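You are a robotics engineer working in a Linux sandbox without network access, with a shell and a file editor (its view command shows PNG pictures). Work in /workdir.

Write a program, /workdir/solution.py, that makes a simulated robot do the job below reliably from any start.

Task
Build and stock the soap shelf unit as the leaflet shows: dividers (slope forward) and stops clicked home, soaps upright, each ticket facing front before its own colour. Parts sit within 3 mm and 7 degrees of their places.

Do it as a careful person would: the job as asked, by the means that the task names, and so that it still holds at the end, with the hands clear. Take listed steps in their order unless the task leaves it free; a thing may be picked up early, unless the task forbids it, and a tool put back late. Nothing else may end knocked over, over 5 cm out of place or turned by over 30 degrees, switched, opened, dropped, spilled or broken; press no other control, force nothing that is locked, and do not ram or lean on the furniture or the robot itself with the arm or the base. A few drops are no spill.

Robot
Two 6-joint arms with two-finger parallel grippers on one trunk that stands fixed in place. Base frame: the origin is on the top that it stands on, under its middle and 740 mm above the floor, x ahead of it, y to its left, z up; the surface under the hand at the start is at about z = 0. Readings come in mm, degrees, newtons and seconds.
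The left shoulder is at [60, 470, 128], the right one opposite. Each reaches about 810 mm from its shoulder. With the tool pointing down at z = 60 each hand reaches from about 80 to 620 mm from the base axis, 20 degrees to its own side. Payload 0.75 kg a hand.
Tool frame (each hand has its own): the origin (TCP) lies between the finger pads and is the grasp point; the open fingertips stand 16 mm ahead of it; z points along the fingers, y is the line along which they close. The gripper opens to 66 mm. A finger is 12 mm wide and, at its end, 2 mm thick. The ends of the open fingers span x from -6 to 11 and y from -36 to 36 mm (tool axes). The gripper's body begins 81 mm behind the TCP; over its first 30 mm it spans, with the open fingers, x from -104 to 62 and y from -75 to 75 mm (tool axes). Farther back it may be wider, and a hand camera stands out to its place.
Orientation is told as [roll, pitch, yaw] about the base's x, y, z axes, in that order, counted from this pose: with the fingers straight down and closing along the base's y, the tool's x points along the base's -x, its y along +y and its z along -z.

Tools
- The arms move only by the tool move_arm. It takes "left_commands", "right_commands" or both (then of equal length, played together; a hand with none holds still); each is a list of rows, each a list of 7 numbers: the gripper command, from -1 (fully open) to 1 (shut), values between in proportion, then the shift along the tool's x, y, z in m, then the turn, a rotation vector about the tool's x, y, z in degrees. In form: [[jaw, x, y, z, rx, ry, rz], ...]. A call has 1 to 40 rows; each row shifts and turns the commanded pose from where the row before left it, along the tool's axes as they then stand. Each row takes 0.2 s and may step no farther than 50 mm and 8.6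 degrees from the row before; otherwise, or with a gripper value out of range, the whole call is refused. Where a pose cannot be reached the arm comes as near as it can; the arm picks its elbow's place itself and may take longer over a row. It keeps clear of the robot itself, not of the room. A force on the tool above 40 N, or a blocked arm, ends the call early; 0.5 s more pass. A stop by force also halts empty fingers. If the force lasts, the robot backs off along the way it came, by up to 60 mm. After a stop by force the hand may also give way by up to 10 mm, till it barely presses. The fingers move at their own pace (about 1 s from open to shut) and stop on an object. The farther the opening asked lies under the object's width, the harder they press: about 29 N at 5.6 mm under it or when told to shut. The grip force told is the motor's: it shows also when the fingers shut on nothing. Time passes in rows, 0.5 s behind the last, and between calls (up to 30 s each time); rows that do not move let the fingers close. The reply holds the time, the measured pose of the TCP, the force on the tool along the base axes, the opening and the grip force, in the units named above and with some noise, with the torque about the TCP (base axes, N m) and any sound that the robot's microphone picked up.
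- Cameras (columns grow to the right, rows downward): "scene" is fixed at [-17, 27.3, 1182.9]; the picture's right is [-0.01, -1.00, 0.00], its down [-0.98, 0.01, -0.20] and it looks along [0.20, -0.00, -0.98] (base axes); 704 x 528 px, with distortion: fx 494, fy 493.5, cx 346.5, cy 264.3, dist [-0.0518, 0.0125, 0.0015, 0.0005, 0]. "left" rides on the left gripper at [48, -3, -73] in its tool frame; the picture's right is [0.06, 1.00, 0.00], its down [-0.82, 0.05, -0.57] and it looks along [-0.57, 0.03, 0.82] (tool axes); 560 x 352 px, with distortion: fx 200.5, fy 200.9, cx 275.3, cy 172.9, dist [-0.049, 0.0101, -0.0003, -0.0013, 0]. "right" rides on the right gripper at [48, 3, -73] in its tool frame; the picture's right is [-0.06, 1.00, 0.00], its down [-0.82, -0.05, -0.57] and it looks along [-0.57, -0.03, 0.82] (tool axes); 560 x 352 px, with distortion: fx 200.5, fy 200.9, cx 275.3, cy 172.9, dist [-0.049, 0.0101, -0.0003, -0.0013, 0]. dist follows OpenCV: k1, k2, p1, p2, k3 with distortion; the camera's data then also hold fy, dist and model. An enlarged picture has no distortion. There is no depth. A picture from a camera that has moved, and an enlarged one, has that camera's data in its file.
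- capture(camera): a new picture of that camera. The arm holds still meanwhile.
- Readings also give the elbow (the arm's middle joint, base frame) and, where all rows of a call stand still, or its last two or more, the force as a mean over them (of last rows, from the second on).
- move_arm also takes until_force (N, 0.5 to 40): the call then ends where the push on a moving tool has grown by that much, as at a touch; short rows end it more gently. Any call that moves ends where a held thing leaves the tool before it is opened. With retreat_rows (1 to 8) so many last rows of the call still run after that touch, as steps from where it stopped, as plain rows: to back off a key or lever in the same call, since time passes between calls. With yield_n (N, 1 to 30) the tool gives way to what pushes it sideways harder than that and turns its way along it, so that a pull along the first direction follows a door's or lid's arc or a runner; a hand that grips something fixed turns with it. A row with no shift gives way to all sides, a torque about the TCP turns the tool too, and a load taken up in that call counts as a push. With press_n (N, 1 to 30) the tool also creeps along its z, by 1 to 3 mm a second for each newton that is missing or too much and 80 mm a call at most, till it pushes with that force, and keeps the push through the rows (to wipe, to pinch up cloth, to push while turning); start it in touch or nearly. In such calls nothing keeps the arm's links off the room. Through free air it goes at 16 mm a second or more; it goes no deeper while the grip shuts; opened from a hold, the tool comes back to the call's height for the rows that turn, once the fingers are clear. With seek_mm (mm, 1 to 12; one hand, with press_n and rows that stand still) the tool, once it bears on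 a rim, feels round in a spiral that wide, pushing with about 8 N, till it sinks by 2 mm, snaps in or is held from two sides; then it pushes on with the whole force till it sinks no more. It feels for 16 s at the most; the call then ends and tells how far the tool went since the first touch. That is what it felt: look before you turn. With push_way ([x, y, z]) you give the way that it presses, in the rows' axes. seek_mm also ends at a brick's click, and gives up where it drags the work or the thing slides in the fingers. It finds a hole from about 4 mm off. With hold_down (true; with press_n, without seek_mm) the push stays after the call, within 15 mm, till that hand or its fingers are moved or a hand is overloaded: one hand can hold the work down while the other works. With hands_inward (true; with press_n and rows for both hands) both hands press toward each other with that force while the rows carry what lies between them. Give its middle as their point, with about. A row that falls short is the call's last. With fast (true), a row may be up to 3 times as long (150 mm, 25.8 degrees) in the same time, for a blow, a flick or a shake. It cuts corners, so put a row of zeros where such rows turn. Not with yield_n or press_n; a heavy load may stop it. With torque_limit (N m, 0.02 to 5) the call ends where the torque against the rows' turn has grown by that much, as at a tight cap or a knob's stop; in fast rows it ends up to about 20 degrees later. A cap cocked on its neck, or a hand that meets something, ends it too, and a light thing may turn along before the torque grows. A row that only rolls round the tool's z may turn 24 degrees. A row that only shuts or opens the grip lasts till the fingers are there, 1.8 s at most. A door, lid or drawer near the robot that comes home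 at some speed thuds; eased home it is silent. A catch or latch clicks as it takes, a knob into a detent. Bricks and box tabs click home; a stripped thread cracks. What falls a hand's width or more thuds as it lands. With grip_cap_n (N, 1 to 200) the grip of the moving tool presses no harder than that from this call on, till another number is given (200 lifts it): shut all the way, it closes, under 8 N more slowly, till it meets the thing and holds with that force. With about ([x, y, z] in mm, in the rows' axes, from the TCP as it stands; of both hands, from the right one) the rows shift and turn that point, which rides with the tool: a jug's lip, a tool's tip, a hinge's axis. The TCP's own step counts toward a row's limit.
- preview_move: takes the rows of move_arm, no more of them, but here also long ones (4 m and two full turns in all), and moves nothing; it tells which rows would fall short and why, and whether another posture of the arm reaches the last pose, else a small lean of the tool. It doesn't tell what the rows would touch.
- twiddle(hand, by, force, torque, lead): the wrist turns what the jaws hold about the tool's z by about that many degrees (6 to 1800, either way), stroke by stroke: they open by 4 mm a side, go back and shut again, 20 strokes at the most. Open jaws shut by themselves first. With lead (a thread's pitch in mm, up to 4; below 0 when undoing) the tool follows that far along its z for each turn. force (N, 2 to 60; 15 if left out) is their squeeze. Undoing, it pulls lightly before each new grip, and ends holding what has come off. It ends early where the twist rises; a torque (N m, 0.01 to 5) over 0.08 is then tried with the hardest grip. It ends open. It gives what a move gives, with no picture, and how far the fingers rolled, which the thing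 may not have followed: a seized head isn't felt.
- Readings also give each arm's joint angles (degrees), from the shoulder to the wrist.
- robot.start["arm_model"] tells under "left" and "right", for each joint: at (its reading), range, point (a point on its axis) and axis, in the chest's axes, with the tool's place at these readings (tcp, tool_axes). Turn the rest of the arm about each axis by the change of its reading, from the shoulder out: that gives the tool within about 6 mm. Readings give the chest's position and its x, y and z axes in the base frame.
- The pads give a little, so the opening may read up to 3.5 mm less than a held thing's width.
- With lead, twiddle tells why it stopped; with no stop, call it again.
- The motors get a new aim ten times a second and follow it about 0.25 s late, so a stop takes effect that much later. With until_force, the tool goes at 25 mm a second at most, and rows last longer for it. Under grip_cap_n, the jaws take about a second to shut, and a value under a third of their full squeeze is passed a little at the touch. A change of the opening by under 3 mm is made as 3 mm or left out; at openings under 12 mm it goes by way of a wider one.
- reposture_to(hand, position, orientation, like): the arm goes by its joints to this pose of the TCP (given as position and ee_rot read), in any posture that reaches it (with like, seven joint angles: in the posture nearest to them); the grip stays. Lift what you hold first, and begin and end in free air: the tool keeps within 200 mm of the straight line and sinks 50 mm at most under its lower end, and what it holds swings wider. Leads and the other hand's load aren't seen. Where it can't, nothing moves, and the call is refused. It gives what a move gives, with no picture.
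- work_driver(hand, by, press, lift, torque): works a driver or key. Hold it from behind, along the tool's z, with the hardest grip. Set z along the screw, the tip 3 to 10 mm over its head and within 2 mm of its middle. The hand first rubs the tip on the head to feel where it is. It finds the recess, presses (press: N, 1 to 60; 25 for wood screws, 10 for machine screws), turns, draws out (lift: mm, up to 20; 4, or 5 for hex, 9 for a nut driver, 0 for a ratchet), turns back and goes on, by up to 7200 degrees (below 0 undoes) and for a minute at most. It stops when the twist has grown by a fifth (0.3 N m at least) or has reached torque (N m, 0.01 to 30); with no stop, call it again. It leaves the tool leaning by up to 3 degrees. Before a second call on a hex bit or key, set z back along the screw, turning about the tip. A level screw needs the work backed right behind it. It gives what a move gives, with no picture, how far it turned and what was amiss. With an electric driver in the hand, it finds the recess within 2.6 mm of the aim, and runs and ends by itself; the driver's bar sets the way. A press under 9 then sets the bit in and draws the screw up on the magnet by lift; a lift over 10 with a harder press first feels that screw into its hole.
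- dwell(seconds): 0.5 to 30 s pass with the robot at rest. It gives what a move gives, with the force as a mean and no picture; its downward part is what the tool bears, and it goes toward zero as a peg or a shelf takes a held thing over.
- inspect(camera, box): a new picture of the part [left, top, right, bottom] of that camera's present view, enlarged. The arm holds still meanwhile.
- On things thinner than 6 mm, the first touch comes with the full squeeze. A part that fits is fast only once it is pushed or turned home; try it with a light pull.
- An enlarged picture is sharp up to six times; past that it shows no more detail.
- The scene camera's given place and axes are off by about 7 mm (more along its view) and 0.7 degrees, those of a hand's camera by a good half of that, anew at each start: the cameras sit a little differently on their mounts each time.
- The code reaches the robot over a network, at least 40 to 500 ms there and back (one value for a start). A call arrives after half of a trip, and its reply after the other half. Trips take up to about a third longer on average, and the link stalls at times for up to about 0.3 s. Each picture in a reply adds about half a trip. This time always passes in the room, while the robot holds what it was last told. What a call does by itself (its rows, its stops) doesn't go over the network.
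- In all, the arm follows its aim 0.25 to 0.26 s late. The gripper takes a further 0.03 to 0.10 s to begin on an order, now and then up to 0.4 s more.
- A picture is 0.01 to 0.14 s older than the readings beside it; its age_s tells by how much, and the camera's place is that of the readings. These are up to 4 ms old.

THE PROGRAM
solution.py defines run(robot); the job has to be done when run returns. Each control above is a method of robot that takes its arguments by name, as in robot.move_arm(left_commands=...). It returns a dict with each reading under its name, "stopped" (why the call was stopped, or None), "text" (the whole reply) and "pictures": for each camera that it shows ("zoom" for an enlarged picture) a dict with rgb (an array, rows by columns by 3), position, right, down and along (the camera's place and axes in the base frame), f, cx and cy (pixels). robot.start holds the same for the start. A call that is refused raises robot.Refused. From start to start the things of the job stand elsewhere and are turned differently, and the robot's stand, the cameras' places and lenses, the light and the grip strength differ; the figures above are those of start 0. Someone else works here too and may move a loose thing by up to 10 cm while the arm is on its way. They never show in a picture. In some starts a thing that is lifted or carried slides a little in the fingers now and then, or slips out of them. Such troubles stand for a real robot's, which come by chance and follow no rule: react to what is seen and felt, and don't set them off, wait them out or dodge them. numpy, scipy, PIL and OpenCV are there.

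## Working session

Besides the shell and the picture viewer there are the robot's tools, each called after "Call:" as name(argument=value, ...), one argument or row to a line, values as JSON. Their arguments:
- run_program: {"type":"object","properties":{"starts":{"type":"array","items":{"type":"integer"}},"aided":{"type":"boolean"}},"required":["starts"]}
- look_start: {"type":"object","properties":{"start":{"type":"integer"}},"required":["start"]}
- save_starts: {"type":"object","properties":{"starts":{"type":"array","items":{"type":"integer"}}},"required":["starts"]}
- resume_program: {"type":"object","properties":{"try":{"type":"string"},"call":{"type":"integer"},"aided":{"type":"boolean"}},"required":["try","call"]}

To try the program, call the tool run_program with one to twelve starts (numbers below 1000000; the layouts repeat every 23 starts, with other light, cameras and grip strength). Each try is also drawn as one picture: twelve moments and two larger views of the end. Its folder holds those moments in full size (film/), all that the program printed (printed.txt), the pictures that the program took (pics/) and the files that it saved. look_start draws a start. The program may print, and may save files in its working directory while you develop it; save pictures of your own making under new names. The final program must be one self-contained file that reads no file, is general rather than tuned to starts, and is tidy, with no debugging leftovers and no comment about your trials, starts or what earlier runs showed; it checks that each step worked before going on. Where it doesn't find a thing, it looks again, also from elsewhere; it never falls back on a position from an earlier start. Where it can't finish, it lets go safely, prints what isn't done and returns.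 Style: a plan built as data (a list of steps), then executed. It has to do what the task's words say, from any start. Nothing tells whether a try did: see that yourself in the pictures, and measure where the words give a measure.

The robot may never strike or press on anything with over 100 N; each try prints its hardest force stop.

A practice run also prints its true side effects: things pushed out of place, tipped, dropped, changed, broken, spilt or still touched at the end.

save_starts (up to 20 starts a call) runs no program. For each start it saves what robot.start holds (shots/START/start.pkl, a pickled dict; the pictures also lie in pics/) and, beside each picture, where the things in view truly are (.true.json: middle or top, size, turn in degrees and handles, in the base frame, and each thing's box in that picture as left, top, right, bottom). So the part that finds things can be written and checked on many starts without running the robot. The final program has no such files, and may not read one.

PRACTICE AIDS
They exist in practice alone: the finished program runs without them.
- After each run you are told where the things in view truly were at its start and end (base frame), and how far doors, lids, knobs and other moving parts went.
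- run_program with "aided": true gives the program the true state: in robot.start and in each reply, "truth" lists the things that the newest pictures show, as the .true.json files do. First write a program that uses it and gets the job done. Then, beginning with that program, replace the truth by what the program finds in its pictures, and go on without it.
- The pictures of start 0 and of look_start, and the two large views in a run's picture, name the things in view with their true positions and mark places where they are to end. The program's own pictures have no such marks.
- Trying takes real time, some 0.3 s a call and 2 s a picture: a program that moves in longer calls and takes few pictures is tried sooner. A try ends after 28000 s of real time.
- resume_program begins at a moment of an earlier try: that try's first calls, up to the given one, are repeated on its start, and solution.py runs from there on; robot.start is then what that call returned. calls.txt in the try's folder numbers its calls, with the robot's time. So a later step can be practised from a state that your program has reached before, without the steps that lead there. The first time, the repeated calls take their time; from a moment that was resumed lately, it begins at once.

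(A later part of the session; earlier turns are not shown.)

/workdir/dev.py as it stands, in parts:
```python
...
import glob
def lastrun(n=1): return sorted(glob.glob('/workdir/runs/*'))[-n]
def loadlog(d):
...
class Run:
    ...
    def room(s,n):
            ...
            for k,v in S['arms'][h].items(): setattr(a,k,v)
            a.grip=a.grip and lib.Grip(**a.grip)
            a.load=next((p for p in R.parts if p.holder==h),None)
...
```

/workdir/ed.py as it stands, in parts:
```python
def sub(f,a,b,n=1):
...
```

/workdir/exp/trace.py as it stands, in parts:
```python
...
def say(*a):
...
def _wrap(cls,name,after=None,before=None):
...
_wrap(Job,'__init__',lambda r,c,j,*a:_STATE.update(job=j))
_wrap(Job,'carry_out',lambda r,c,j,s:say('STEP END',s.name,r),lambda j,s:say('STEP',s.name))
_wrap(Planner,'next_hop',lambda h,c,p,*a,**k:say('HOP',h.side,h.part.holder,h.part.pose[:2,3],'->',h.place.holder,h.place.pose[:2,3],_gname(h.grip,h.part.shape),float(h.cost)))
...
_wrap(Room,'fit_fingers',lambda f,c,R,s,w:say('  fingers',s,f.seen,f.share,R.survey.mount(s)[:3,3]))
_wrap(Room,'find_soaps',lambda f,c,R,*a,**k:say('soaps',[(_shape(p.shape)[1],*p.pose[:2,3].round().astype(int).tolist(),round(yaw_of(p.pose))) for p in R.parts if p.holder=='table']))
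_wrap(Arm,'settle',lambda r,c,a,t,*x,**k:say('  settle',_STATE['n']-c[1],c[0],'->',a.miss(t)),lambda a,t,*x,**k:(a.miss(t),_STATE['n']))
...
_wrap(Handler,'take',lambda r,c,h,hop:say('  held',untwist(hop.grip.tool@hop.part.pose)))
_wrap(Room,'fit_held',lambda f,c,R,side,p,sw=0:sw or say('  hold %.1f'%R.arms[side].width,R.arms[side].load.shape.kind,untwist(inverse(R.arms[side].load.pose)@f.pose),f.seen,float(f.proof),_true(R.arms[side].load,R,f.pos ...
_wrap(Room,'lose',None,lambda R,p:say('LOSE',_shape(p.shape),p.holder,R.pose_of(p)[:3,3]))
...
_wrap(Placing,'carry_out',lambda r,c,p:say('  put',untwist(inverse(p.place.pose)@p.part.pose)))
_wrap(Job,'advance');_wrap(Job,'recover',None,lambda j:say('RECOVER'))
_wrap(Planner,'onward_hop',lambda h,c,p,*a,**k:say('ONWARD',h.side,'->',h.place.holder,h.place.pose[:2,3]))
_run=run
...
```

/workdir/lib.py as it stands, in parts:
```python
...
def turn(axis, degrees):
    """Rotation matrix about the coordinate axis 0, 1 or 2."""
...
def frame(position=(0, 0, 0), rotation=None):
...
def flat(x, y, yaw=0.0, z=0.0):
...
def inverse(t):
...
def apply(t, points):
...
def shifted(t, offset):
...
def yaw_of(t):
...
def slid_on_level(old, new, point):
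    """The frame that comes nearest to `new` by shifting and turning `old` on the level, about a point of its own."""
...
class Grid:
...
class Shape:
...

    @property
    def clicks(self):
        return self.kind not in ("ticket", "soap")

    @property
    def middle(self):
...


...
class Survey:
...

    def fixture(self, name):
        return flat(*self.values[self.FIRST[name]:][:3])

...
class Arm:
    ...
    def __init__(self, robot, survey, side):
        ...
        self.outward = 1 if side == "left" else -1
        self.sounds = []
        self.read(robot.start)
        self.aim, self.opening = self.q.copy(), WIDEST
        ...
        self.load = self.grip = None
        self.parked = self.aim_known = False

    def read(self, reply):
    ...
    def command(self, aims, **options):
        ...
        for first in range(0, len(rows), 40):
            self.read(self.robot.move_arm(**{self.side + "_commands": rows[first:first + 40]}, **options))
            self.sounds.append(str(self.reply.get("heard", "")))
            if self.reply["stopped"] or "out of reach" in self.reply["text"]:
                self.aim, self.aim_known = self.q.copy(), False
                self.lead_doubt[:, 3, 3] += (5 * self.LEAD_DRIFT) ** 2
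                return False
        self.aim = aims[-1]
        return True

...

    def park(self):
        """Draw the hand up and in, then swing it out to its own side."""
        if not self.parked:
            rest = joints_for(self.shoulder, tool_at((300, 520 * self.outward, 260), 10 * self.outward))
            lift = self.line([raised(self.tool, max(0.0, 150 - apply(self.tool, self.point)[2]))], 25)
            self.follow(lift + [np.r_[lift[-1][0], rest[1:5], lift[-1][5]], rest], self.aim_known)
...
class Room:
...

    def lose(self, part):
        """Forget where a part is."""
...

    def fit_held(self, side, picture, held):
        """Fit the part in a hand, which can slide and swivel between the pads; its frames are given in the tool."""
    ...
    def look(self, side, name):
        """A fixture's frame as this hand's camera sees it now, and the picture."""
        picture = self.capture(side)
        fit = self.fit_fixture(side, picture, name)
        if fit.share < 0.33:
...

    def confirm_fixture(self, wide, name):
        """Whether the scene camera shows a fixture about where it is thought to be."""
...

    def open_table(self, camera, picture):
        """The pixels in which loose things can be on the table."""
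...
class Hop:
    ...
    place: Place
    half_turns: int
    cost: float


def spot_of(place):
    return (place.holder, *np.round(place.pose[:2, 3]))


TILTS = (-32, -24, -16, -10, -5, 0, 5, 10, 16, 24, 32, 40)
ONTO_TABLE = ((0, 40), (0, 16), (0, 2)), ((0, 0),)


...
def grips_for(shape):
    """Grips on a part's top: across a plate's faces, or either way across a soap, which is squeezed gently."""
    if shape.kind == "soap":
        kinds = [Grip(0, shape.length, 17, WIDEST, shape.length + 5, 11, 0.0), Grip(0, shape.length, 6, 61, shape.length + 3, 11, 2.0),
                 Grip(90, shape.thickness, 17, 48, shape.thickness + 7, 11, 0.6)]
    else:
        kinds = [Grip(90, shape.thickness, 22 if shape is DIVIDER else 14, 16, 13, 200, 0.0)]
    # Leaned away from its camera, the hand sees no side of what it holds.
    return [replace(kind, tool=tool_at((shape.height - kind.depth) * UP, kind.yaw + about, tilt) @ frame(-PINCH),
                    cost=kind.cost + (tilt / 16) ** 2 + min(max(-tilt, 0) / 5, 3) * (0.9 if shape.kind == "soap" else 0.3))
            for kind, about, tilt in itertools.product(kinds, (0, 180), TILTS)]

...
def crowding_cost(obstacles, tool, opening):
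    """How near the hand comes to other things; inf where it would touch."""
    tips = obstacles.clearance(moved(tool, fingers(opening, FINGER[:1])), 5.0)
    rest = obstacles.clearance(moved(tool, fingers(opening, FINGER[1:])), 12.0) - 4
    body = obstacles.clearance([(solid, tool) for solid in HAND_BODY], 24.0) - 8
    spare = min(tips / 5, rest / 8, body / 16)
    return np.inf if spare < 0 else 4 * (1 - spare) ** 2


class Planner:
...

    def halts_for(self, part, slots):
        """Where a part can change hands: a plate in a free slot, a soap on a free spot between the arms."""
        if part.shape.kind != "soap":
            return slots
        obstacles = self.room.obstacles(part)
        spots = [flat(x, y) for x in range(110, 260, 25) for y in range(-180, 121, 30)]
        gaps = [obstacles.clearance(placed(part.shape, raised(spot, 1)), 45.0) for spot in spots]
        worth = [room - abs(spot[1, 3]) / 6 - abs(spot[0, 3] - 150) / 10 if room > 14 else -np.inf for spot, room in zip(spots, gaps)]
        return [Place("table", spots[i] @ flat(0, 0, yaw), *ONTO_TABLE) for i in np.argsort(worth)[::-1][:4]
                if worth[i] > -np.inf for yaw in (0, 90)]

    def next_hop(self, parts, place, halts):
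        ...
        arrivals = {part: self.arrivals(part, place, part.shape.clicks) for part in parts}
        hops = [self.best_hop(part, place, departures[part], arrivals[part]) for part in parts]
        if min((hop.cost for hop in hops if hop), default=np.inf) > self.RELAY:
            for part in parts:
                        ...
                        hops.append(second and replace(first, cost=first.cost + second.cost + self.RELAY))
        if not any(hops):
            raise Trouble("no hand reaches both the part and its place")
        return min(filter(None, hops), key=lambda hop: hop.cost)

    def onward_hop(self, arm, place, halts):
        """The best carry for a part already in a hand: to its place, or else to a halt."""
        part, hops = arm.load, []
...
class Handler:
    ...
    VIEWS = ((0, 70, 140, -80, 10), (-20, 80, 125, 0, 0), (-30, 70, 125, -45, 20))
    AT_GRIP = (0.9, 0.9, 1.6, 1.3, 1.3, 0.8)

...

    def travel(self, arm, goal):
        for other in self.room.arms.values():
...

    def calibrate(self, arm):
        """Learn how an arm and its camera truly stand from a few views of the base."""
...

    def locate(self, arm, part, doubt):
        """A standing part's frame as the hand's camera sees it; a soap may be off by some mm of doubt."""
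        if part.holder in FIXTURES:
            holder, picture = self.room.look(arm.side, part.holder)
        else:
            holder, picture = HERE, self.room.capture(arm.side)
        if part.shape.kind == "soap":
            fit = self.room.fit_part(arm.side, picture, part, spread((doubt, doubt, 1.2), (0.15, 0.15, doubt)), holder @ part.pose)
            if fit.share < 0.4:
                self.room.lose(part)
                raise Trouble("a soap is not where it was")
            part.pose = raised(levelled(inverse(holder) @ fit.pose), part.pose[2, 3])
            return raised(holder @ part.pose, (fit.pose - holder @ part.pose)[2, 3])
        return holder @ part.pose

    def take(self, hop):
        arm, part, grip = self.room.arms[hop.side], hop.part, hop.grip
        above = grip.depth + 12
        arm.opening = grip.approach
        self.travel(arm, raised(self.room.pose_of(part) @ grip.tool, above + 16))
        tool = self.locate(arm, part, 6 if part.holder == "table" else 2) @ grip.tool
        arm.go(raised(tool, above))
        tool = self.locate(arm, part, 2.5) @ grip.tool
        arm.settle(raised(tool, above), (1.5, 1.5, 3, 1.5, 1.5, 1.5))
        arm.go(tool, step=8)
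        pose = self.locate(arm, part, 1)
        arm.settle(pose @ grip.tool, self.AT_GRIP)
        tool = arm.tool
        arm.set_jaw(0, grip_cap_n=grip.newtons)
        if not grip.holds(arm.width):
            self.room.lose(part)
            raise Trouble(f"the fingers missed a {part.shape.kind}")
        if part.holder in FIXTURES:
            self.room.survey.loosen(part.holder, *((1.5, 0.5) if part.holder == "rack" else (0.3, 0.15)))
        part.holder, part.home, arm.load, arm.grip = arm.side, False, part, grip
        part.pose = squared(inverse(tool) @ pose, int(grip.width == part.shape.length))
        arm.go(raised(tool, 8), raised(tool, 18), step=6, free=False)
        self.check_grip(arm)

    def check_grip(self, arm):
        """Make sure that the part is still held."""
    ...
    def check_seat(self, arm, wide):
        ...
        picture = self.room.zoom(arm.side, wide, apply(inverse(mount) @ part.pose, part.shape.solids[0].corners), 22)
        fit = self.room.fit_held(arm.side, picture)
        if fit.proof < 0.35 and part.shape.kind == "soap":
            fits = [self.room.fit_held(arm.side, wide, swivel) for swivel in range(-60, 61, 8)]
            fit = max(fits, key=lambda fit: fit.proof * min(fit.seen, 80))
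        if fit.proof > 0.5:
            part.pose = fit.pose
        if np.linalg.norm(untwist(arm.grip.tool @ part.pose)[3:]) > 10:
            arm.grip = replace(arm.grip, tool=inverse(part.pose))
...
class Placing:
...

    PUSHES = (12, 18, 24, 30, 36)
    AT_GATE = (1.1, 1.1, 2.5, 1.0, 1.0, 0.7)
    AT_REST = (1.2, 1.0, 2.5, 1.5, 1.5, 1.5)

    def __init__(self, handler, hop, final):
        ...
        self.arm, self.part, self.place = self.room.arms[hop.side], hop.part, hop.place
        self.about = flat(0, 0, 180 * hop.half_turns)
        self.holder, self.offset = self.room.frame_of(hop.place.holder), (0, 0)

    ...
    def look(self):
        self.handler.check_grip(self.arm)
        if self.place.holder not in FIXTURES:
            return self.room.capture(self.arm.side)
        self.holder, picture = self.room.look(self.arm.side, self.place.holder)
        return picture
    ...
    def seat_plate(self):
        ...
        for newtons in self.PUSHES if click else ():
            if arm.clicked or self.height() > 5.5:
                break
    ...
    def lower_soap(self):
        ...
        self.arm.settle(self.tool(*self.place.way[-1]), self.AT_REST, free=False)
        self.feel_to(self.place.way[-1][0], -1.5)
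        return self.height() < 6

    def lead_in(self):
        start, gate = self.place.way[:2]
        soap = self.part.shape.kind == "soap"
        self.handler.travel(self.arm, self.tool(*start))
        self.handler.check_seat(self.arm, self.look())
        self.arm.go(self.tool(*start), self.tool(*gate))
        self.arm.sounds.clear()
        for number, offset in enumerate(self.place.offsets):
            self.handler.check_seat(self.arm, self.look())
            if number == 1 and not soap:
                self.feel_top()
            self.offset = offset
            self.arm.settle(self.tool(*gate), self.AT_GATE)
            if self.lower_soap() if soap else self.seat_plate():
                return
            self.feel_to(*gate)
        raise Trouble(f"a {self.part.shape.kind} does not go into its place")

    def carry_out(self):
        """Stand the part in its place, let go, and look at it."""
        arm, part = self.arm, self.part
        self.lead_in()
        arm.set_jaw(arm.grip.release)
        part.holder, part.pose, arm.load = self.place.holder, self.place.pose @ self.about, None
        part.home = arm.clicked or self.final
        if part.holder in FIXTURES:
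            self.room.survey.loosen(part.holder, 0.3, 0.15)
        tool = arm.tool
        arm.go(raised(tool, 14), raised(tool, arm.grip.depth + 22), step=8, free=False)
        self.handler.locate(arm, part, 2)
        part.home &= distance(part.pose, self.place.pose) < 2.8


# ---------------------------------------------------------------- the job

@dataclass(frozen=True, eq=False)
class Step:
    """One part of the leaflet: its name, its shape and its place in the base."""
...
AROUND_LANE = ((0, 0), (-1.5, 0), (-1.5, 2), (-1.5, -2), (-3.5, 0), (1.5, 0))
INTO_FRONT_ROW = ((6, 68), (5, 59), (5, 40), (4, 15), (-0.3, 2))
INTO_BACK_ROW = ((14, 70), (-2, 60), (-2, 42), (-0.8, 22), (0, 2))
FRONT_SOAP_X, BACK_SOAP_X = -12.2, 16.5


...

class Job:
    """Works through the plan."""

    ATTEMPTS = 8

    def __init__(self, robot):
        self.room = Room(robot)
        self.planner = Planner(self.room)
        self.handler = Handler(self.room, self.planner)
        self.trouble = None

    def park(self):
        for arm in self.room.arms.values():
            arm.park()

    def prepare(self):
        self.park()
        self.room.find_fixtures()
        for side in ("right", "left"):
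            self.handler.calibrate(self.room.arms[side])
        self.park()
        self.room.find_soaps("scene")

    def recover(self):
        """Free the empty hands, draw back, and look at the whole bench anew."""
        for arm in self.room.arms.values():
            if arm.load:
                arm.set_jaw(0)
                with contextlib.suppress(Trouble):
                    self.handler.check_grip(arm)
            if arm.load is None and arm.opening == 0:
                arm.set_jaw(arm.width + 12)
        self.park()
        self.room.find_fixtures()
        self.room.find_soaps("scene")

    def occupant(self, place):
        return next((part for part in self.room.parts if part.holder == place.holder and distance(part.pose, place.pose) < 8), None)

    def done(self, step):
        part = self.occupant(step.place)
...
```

```bash
cd /workdir; cat > /tmp/edit2.py <<'E'
import sys;sys.path.insert(0,'/workdir')
from ed import sub
f='src/g_arm.py'
sub(f,'''        self.sounds = []
''','')
sub(f,'''        self.parked = self.aim_known = False
''','''        self.parked = self.aim_known = self.clicked = False
''')
sub(f,'''            self.read(self.robot.move_arm(**{self.side + "_commands": rows[first:first + 40]}, **options))
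            self.sounds.append(str(self.reply.get("heard", "")))
''','''            try:
                self.read(self.robot.move_arm(**{self.side + "_commands": rows[first:first + 40]}, **options))
            except self.robot.Refused as refusal:
                self.aim, self.aim_known = self.q.copy(), False
                raise Trouble(f"a move was refused: {refusal}") from refusal
            heard = str(self.reply.get("heard", ""))
            self.clicked = "snap" in heard or (self.clicked and "pop" not in heard)
''')
sub(f,'''    @property
    def clicked(self):
        return any("snap" in words for words in self.sounds)

''','')

f='src/e_survey.py'
sub(f,'''    def fixture(self, name):''','''    def state(self):
        return self.values.copy(), self.doubt.copy(), set(self.fixtures)

    def restore(self, state):
        self.values, self.doubt, self.fixtures = state
        self.fold()

    def fixture(self, name):''')

f='src/h_room.py'
s=open(f).read();i=s.index('    def confirm_fixture');j=s.index('    def open_table')
s=s[:i]+'''    def confirm_fixture(self, camera, wide, name, pose=None):
        """Whether a closer look shows a fixture where it is thought to be, or else about at a new frame."""
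        state = self.survey.state()
        if pose is None:
            self.survey.loosen(name, 2.0, 0.5)
        else:
            self.survey.set_fixture(name, pose)
        picture = self.zoom_on(camera, wide, FIXTURES[name], self.frame_of(name), 14)
        fit = self.fit_fixture(camera, picture, name)
        if fit.share > 0.4:
            self.survey.add(camera, picture, name, fit)
        else:
            self.survey.restore(state)
        return fit.share > 0.4

    def find_fixture(self, camera, name):
        """Whether a new picture shows a fixture: where it was, where its pattern is, or not far from where it was."""
        wide, known = self.capture(camera), name in self.survey.fixtures
        view = self.survey.camera(camera, wide)
        if not (known and self.confirm_fixture(camera, wide, name)):
            _, pose = (find_base(wide, view, BENCH, np.arange(-20, 21, 2), screens=self.hand_screens(camera))
                       if name == "base" else find_rack(wide, view))
            if not any(self.confirm_fixture(camera, wide, name, each) for each in [pose] + known * [self.frame_of(name)]):
                return False
        if self.survey.fixtures == set(FIXTURES):
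            self.surroundings = keep_outs(self.frame_of("base"), self.frame_of("rack"))
        return True

'''+s[j:]
open(f,'w').write(s)
sub(f,'''    def lose(self, part):''','''    def occupant(self, holder, pose):
        return next((part for part in self.parts if part.holder == holder and distance(part.pose, pose) < 12), None)

    def spares(self, shape):
        """The parts of a shape that stand somewhere and are not yet home."""
        return [part for part in self.parts if part.shape is shape and part.holder in HOLDERS and not part.home]

    def lose(self, part):''')

f='src/i_planning.py'
sub(f,'''    half_turns: int
    cost: float
''','''    half_turns: int
    cost: float

    @property
    def goal(self):
        return self.place.pose @ flat(0, 0, 180 * self.half_turns)
''')
sub(f,'''ONTO_TABLE = ((0, 40), (0, 16), (0, 2)), ((0, 0),)
''','''RIGHTING_TILTS = (-55, -45, 50, 60, 70)
ONTO_TABLE = ((0, 40), (0, 16), (0, 0)), ((0, 0),)
''')
sub(f,'''    """Grips on a part's top: across a plate's faces, or either way across a soap, which is squeezed gently."""
    if shape.kind == "soap":
        kinds = [Grip(0, shape.length, 17, WIDEST, shape.length + 5, 11, 0.0), Grip(0, shape.length, 6, 61, shape.length + 3, 11, 2.0),
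                 Grip(90, shape.thickness, 17, 48, shape.thickness + 7, 11, 0.6)]
    else:
        kinds = [Grip(90, shape.thickness, 22 if shape is DIVIDER else 14, 16, 13, 200, 0.0)]
''','''    """Grips on a part's top: across a plate's faces, or either way across a soap, which is squeezed gently.
    The steep grips near a soap's middle serve both while it lies and when it has been stood up."""
    if shape.kind == "soap":
        wide, narrow = Grip(0, shape.length, 17, WIDEST, shape.length + 5, 11, 0), Grip(90, shape.thickness, 17, 48, shape.thickness + 7, 11, 0.6)
        shallow = replace(wide, depth=6, approach=61, release=shape.length + 3, cost=2)
        kinds = [*itertools.product((wide, shallow, narrow), TILTS),
                 *itertools.product((replace(kind, depth=33, release=kind.approach, cost=12) for kind in (wide, narrow)), RIGHTING_TILTS)]
    else:
        kinds = itertools.product([Grip(90, shape.thickness, 22 if shape is DIVIDER else 14, 16, 13, 200, 0)], TILTS)
''')
sub(f,'''            for kind, about, tilt in itertools.product(kinds, (0, 180), TILTS)]''','''            for kind, tilt in kinds for about in (0, 180)]''')
sub(f,'''    """How near the hand comes to other things; inf where it would touch."""
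    tips = obstacles.clearance(moved(tool, fingers(opening, FINGER[:1])), 5.0)
''','''    """How near the hand comes to other things; inf where it would do more than brush them with a fingertip."""
    tips = obstacles.clearance(moved(tool, fingers(opening, FINGER[:1])), 5.0)
''')
sub(f,'''    spare = min(tips / 5, rest / 8, body / 16)
    return np.inf if spare < 0 else 4 * (1 - spare) ** 2
''','''    return np.inf if min(tips + 3, rest, body) < 0 else 4 * (1 - min(tips / 5, tips, rest / 8, body / 16)) ** 2
''')
sub(f,'''    def halts_for(self, part, slots):
        """Where a part can change hands: a plate in a free slot, a soap on a free spot between the arms."""
        if part.shape.kind != "soap":
            return slots
        obstacles''','''    def free_spots(self, part):
        """The best few spots of the table, between the arms, on which a part has room."""
        obstacles''')
sub(f,'''        obstacles = self.room.obstacles(part)
        spots = [flat(x, y) for x in range(110, 260, 25) for y in range(-180, 121, 30)]
        gaps = [obstacles.clearance(placed(part.shape, raised(spot, 1)), 45.0) for spot in spots]
        worth = [room - abs(spot[1, 3]) / 6 - abs(spot[0, 3] - 150) / 10 if room > 14 else -np.inf for spot, room in zip(spots, gaps)]
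        return [Place("table", spots[i] @ flat(0, 0, yaw), *ONTO_TABLE) for i in np.argsort(worth)[::-1][:4]
                if worth[i] > -np.inf for yaw in (0, 90)]
''','''        obstacles, worth = Obstacles(self.room.bodies(without=part) + self.room.surroundings), {}
        for x, y in itertools.product(range(110, 260, 25), range(-330, 121, 30)):
            room = obstacles.clearance(placed(part.shape, flat(x, y)), 45.0)
            if room > 14:
                worth[x, y] = room - abs(y) / 6 - abs(x - 150) / 10
        spots = []
        for spot in sorted(worth, key=worth.get, reverse=True):
            if len(spots) < 5 and all(math.dist(spot, other) > 45 for other in spots):
                spots.append(spot)
        return spots

    def halts_for(self, part, slots):
        """Where a part can be gripped anew: a plate in a free slot, a soap on the table."""
        if part.shape.kind != "soap":
            return slots
        return [Place("table", flat(*spot, yaw), *ONTO_TABLE) for spot in self.free_spots(part) for yaw in (0, 90)]
''')
sub(f,'''        hops = [self.best_hop(part, place, departures[part], arrivals[part]) for part in parts]
''','''        hops = [self.best_hop(part, place, departures[part], arrivals[part]) for part in parts if part.upright]
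''')
sub(f,'''        """The best carry for a part already in a hand: to its place, or else to a halt."""''','''        """The best carry for a part already in a hand, if any: to its place, or else to a halt."""''')
sub(f,'''        if not any(hops):
            raise Trouble(f"there is no place to put a {part.shape.kind}")
        return min(filter(None, hops), key=lambda hop: hop.cost)
''','''        return min(filter(None, hops), key=lambda hop: hop.cost, default=None)
''')

f='src/j_handling.py'
sub(f,'''    AT_GRIP = (0.9''','''    LOOKOUTS = (("right", 130, -60), ("right", 130, -280), ("right", 300, -400), ("right", 300, -170), ("left", 290, 40), ("left", 110, 170))
    AT_GRIP = (0.9''')
sub(f,'''    def travel(self, arm, goal):''','''    def park(self):
        for arm in self.room.arms.values():
            arm.park()

    def travel(self, arm, goal):''')
sub(f,'''    def calibrate(self, arm):''','''    def cameras(self):
        """Cameras to search with in turn: the scene camera over the clear bench, then both from each lookout of a hand."""
        self.park()
        yield "scene"
        for side, x, y in self.LOOKOUTS:
            self.travel(self.room.arms[side], tool_at((x, y, 230)))
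            yield from (side, "scene")

    def calibrate(self, arm):''')
s=open(f).read();i=s.index('    def locate');j=s.index('    def take')
s=s[:i]+'''    def locate(self, arm, part, doubt):
        """A resting part's frame as the hand's camera sees it; a soap may be off by some mm of doubt."""
        holder, picture = self.room.look(arm.side, part.holder)
        if part.shape.kind != "soap":
            return holder @ part.pose
        fit = self.room.fit_resting(arm.side, picture, part, holder @ part.pose, doubt)
        if not self.room.shows(arm.side, picture, part, fit):
            self.room.lose(part)
            raise Trouble("a soap is not where it was")
        part.pose = slid_on_level(part.pose, inverse(holder) @ fit.pose, part.shape.middle)
        return raised(holder @ part.pose, (fit.pose - holder @ part.pose)[2, 3])

    def seek(self, hop, haunts):
        """Look whether a lost part stands in one of the fixtures' places between which it was carried."""
        arm, part = self.room.arms[hop.side], hop.part
        for name, pose in haunts:
            if name in FIXTURES and not self.room.occupant(name, pose):
                part.holder, part.pose, part.home = name, pose, False
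                self.travel(arm, raised(self.room.pose_of(part) @ hop.grip.tool, hop.grip.depth + 40))
                holder, picture = self.room.look(arm.side, name)
                slack = (4, 4, 4) if part.shape.kind == "soap" else (0.5, 2, 1)
                fit = self.room.fit_resting(arm.side, picture, part, holder @ pose, *slack)
                if self.room.shows(arm.side, picture, part, fit):
                    part.pose = inverse(holder) @ fit.pose if part.shape.kind == "soap" else pose
                    self.room.parts.append(part)
                    return

    def lay_down(self, arm):
        """Lower a part that cannot be stood anywhere onto the table, as it hangs, and let go of it."""
        part, obstacles = arm.load, self.room.obstacles()
        corners = apply(self.room.pose_of(part), part.shape.solids[0].corners)
        lowest = np.r_[corners[:, :2].mean(0), corners[:, 2].min() - 1]
        tool = min((shifted(arm.tool, np.r_[spot, 0] - lowest) for spot in self.planner.free_spots(part)),
                   key=lambda tool: posture_cost(arm, tool, 40, False) + crowding_cost(obstacles, tool, WIDEST))
        self.travel(arm, raised(tool, 40))
        with contextlib.suppress(Trouble):
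            arm.go(tool, step=5, free=False)
        arm.set_jaw(arm.width + 12)
        self.room.lose(part)
        arm.go(raised(arm.tool, 60), free=False)

'''+s[j:]
open(f,'w').write(s)
sub(f,'''        fit = self.room.fit_held(arm.side, picture)
        if fit.proof < 0.35 and part.shape.kind == "soap":
            fits = [self.room.fit_held(arm.side, wide, swivel) for swivel in range(-60, 61, 8)]
            fit = max(fits, key=lambda fit: fit.proof * min(fit.seen, 80))
        if fit.proof > 0.5:
            part.pose = fit.pose
''','''        fit = self.room.fit_held(arm.side, picture, part.pose)
        if fit.proof > 0.5:
            part.pose = fit.pose
        elif part.shape.kind == "soap":
            swivelled = {angle: frame(PINCH, turn(1, angle)) @ frame(-PINCH) @ part.pose for angle in range(-72, 73, 4)}
            scores = {angle: self.room.agreement(arm.side, wide, part, arm.tool @ held) for angle, held in swivelled.items()}
            if max(scores.values()) > scores[0] + 0.08:
                part.pose = self.room.fit_held(arm.side, wide, swivelled[max(scores, key=scores.get)]).pose
''')
sub(f,'''    PUSHES = (12, 18, 24, 30, 36)''','''    PUSHES = (12, 18, 24, 29, 34)''')
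sub(f,'''    AT_REST = (1.2, 1.0, 2.5, 1.5, 1.5, 1.5)''','''    AT_REST = (1.0, 0.8, 1.6, 1.5, 1.5, 1.5)''')
sub(f,'''        self.about = flat(0, 0, 180 * hop.half_turns)
''','''        self.goal, self.about = hop.goal, flat(0, 0, 180 * hop.half_turns)
''')
sub(f,'''        if self.place.holder not in FIXTURES:
            return self.room.capture(self.arm.side)
''','')
sub(f,'''            if arm.clicked or self.height() > 5.5:''','''            if arm.clicked or not -4 < self.height() < 5.5:''')
sub(f,'''        self.feel_to(self.place.way[-1][0], -1.5)
''','')
s=open(f).read();i=s.index('    def lead_in')
s=s[:i]+'''    def lead_in(self):
        start, gate = self.place.way[:2]
        soap = self.part.shape.kind == "soap"
        self.handler.travel(self.arm, self.tool(*start))
        self.arm.clicked = False
        for number, offset in enumerate(self.place.offsets):
            self.handler.check_seat(self.arm, self.look())
            self.arm.go(self.tool(*start), self.tool(*gate))
            self.handler.check_seat(self.arm, self.look())
            if number % 4 == 1 and not soap:
                self.feel_top()
            self.offset = offset
            self.arm.settle(self.tool(*gate), self.AT_GATE)
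            if self.lower_soap() if soap else self.seat_plate():
                return
            self.feel_to(*gate)
            self.arm.go(self.tool(*start))
        raise Trouble(f"a {self.part.shape.kind} does not go into its place")

    def carry_out(self):
        """Stand the part in its place and let go. Unless it has clicked, see that it stays there."""
        arm, part = self.arm, self.part
        self.lead_in()
        arm.set_jaw(arm.grip.release)
        part.holder, part.pose, part.home, arm.load = self.place.holder, self.goal, arm.clicked or self.final, None
        if part.holder in FIXTURES:
            self.room.survey.loosen(part.holder, 0.3, 0.15)
        tool = arm.tool
        arm.go(raised(tool, 14), raised(tool, arm.grip.depth + 22), step=8, free=False)
        if part.shape.kind == "soap":
            self.handler.locate(arm, part, 2)
        elif not arm.clicked:
            holder, picture = self.room.look(arm.side, part.holder)
            if not self.room.shows(arm.side, picture, part, self.room.fit_resting(arm.side, picture, part, holder @ part.pose, 0.5, 1, 1)):
                self.room.lose(part)
                raise Trouble(f"a {part.shape.kind} does not stand in its slot")
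'''
open(f,'w').write(s)

f='src/h_room.py'
sub(f,'''        """A fixture's frame as this hand's camera sees it now, and the picture."""
        picture = self.capture(side)
''','''        """The frame of a fixture (or the table) as this hand's camera sees it now, and the picture."""
        picture = self.capture(side)
        if name not in FIXTURES:
            return HERE, picture
''')
sub(f,'''    def fit_held(self''','''    def shows(self, camera, picture, part, fit):
        """Whether a part's fit is good enough to say that it is there."""
        return fit.share > 0.4 and (part.shape.kind != "soap" or self.agreement(camera, picture, part, fit.pose) > 0.6)

    def fit_held(self''')

f='src/k_job.py'
sub(f,'''INTO_FRONT_ROW = ((6, 68), (5, 59), (5, 40), (4, 15), (-0.3, 2))
INTO_BACK_ROW = ((14, 70), (-2, 60), (-2, 42), (-0.8, 22), (0, 2))
FRONT_SOAP_X, BACK_SOAP_X = -12.2, 16.5
''','''INTO_FRONT_ROW = ((6, 68), (5, 59), (5, 40), (4, 15), (0, 1.2))
INTO_BACK_ROW = ((14, 70), (-2.2, 60), (-2.2, 42), (-1, 22), (0, 1.2))
FRONT_SOAP_X, BACK_SOAP_X = -12.0, 16.7
''')
s=open(f).read();i=s.index('class Job')
s=s[:i]+'''class Job:
    """Works through the plan. After any trouble it takes stock of the bench before it tries again."""

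    ATTEMPTS = 10
    AIMED, ACCEPTED, ALLOWED = 1.9, 2.7, 3.0

    def __init__(self, robot):
        self.room = Room(robot)
        self.planner = Planner(self.room)
        self.handler = Handler(self.room, self.planner)
        self.trouble = self.carry = None

    def attempt(self, action, *arguments):
        """Whether an action went through without trouble."""
        try:
            if self.trouble:
                self.recover()
            self.trouble = None
            action(*arguments)
        except Trouble as trouble:
            self.trouble = trouble
        return not self.trouble

    def persist(self, action):
        if not any(self.attempt(action) for _ in range(3)):
            raise self.trouble

    def find_fixtures(self):
        for name in FIXTURES:
            if not any(self.room.find_fixture(camera, name) for camera in self.handler.cameras()):
                raise Trouble(f"the {name} was not found")

    def prepare(self):
        self.find_fixtures()
        for side in ("right", "left"):
            self.handler.calibrate(self.room.arms[side])
        self.handler.park()
        self.room.find_soaps("scene")

    def free_hands(self):
        """Make sure of what the hands hold, and open those that hold nothing."""
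        for arm in self.room.arms.values():
            if arm.load:
                arm.set_jaw(0)
                with contextlib.suppress(Trouble):
                    self.handler.check_grip(arm)
            if arm.load is None and arm.opening == 0:
                arm.set_jaw(arm.width + 12)

    def recover(self):
        """Draw back, look at the whole bench anew, and look for the part if one was lost."""
        self.free_hands()
        self.find_fixtures()
        self.handler.park()
        self.room.find_soaps("scene")
        if self.carry and self.carry[0].part not in self.room.parts:
            self.handler.seek(*self.carry)
        self.carry = None

    def done(self, step, tolerance):
        part = self.room.occupant(step.place.holder, step.place.pose)
        return part is not None and part.home and distance(part.pose, step.place.pose) < tolerance

    def parts_for(self, step):
        """The parts that could go to a step's place. One that is in the base already comes first."""
        if step.shape.kind != "soap":
            self.room.find_soaps("scene")
        else:
            for camera in self.handler.cameras():
                self.room.find_soaps(camera)
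                if self.room.spares(step.shape) or self.room.occupant(step.place.holder, step.place.pose):
                    break
        spares, standing = self.room.spares(step.shape), self.room.occupant(step.place.holder, step.place.pose)
        if not (spares or standing):
            raise Trouble(f"no {step.shape.kind} was found")
        return [standing] if standing else [part for part in spares if part.holder == "base"] or spares

    def choose_hop(self, step):
        halts = [place for kind, place in SLOTS
                 if kind == step.shape.kind and place is not step.place and not self.room.occupant(place.holder, place.pose)]
        for arm in self.room.arms.values():
            if arm.load and (hop := self.planner.onward_hop(arm, step.place, halts)):
                return hop
            if arm.load:
                self.handler.lay_down(arm)
        return self.planner.next_hop(self.parts_for(step), step.place, halts)

    def advance(self, step):
        """Make one carry toward a step."""
        hop = self.choose_hop(step)
        self.carry = hop, [(hop.place.holder, hop.goal), (hop.part.holder, hop.part.pose)]
        try:
            if hop.part.holder != hop.side:
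                self.handler.take(hop)
            Placing(self.handler, hop, hop.place is step.place).carry_out()
        except Trouble:
            self.planner.mishaps.update([(hop.part, hop.side), (hop.side, hop.grip), (hop.part, spot_of(hop.place))])
            raise

    def carry_out(self, step, tolerance):
        """Work at a step until its part is home, asking a little less with each carry."""
        for number in range(self.ATTEMPTS):
            if self.done(step, min(tolerance + 0.2 * max(number - 1, 0), self.ACCEPTED)):
                return
            self.attempt(self.advance, step)
        if not self.done(step, self.ALLOWED):
            raise Trouble(f"{step.name}: {self.trouble or 'it does not stay in its place'}")

    def review(self):
        """Measure all the soaps once more, in case one was pushed by the next."""
        base = self.room.frame_of("base")
        arm = self.room.arms["left" if base[1, 3] > 30 else "right"]
        self.handler.travel(arm, tool_at(base[:3, 3] + (-10, 0, 135)))
        base, picture = self.room.look(arm.side, "base")
        for part in self.room.parts:
            if part.shape.kind == "soap" and part.holder == "base":
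                fit = self.room.fit_resting(arm.side, picture, part, base @ part.pose, 1, rise=0.3)
                if fit.share > 0.6:
                    part.pose = slid_on_level(part.pose, inverse(base) @ fit.pose, part.shape.middle)

    def finish(self):
        """Put down what is still held, and take the hands clear."""
        self.free_hands()
        self.handler.park()
        for arm in self.room.arms.values():
            if arm.load:
                self.handler.lay_down(arm)
        self.handler.park()


def run(robot):
    job = Job(robot)
    try:
        job.persist(job.prepare)
        for step in PLAN:
            job.carry_out(step, job.AIMED)
        job.persist(job.review)
        for step in PLAN:
            job.carry_out(step, job.ACCEPTED)
    except Trouble as trouble:
        print(f"Stopped early: {trouble}.")
    for _ in range(3):
        with contextlib.suppress(Trouble):
            job.finish()
            break
    undone = [step.name for step in PLAN if not job.done(step, job.ALLOWED)]
    print(f"Not done: {', '.join(undone)}." if undone else "The unit is built and stocked.")
'''
open(f,'w').write(s)

f='exp/trace.py'
sub(f,'''lambda r,c,j,s:say('STEP END',s.name,r),lambda j,s:say('STEP',s.name))''','''lambda r,c,j,s,t:c and say('STEP END',s.name),lambda j,s,t:not j.done(s,t) and (say('STEP',s.name) or 1))''')
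sub(f,'''lambda f,c,R,side,p,sw=0:sw or say(''','''lambda f,c,R,side,p,h:say(''')
sub(f,'''_wrap(Job,'advance');''','''_wrap(Job,'review',lambda r,c,j:say('REVIEW',[(s.name[0]+s.shape.material[0],*(p.pose-s.place.pose)[:2,3].round(1).tolist()) for s in PLAN[-6:] if (p:=j.room.occupant('base',s.place.pose))]))
_wrap(Handler,'seek',lambda r,c,h,hop,x:say('SEEK',hop.part in h.room.parts,hop.part.holder));_wrap(Handler,'lay_down',None,lambda h,a:say('LAY DOWN'))
_wrap(Room,'shows',lambda r,c,R,cam,p,part,f:r or say('NOT SHOWN',float(f.share),float(R.agreement(cam,p,part,f.pose)) if part.shape.kind=='soap' else ''))
_wrap(Job,'prepare');_wrap(Job,'advance');''')
sub(f,'''lambda h,c,p,*a,**k:say('ONWARD',''','''lambda h,c,p,*a,**k:h and say('ONWARD',''')
sub(f,'''round(yaw_of(p.pose))) for p''','''round(yaw_of(p.pose)) if p.upright else 'lies %s'%p.pose[2:,:3].round().tolist()) for p''')
sub('dev.py',"a.grip=a.grip and","a.grip=a.grip and")
E
python3 /tmp/edit2.py && python3 build.py exp/trace.py && python3 -m pyflakes lib.py 2>&1 | head; python3 -c "import lib"
```

```text
python3.13: No module named pyflakes
```

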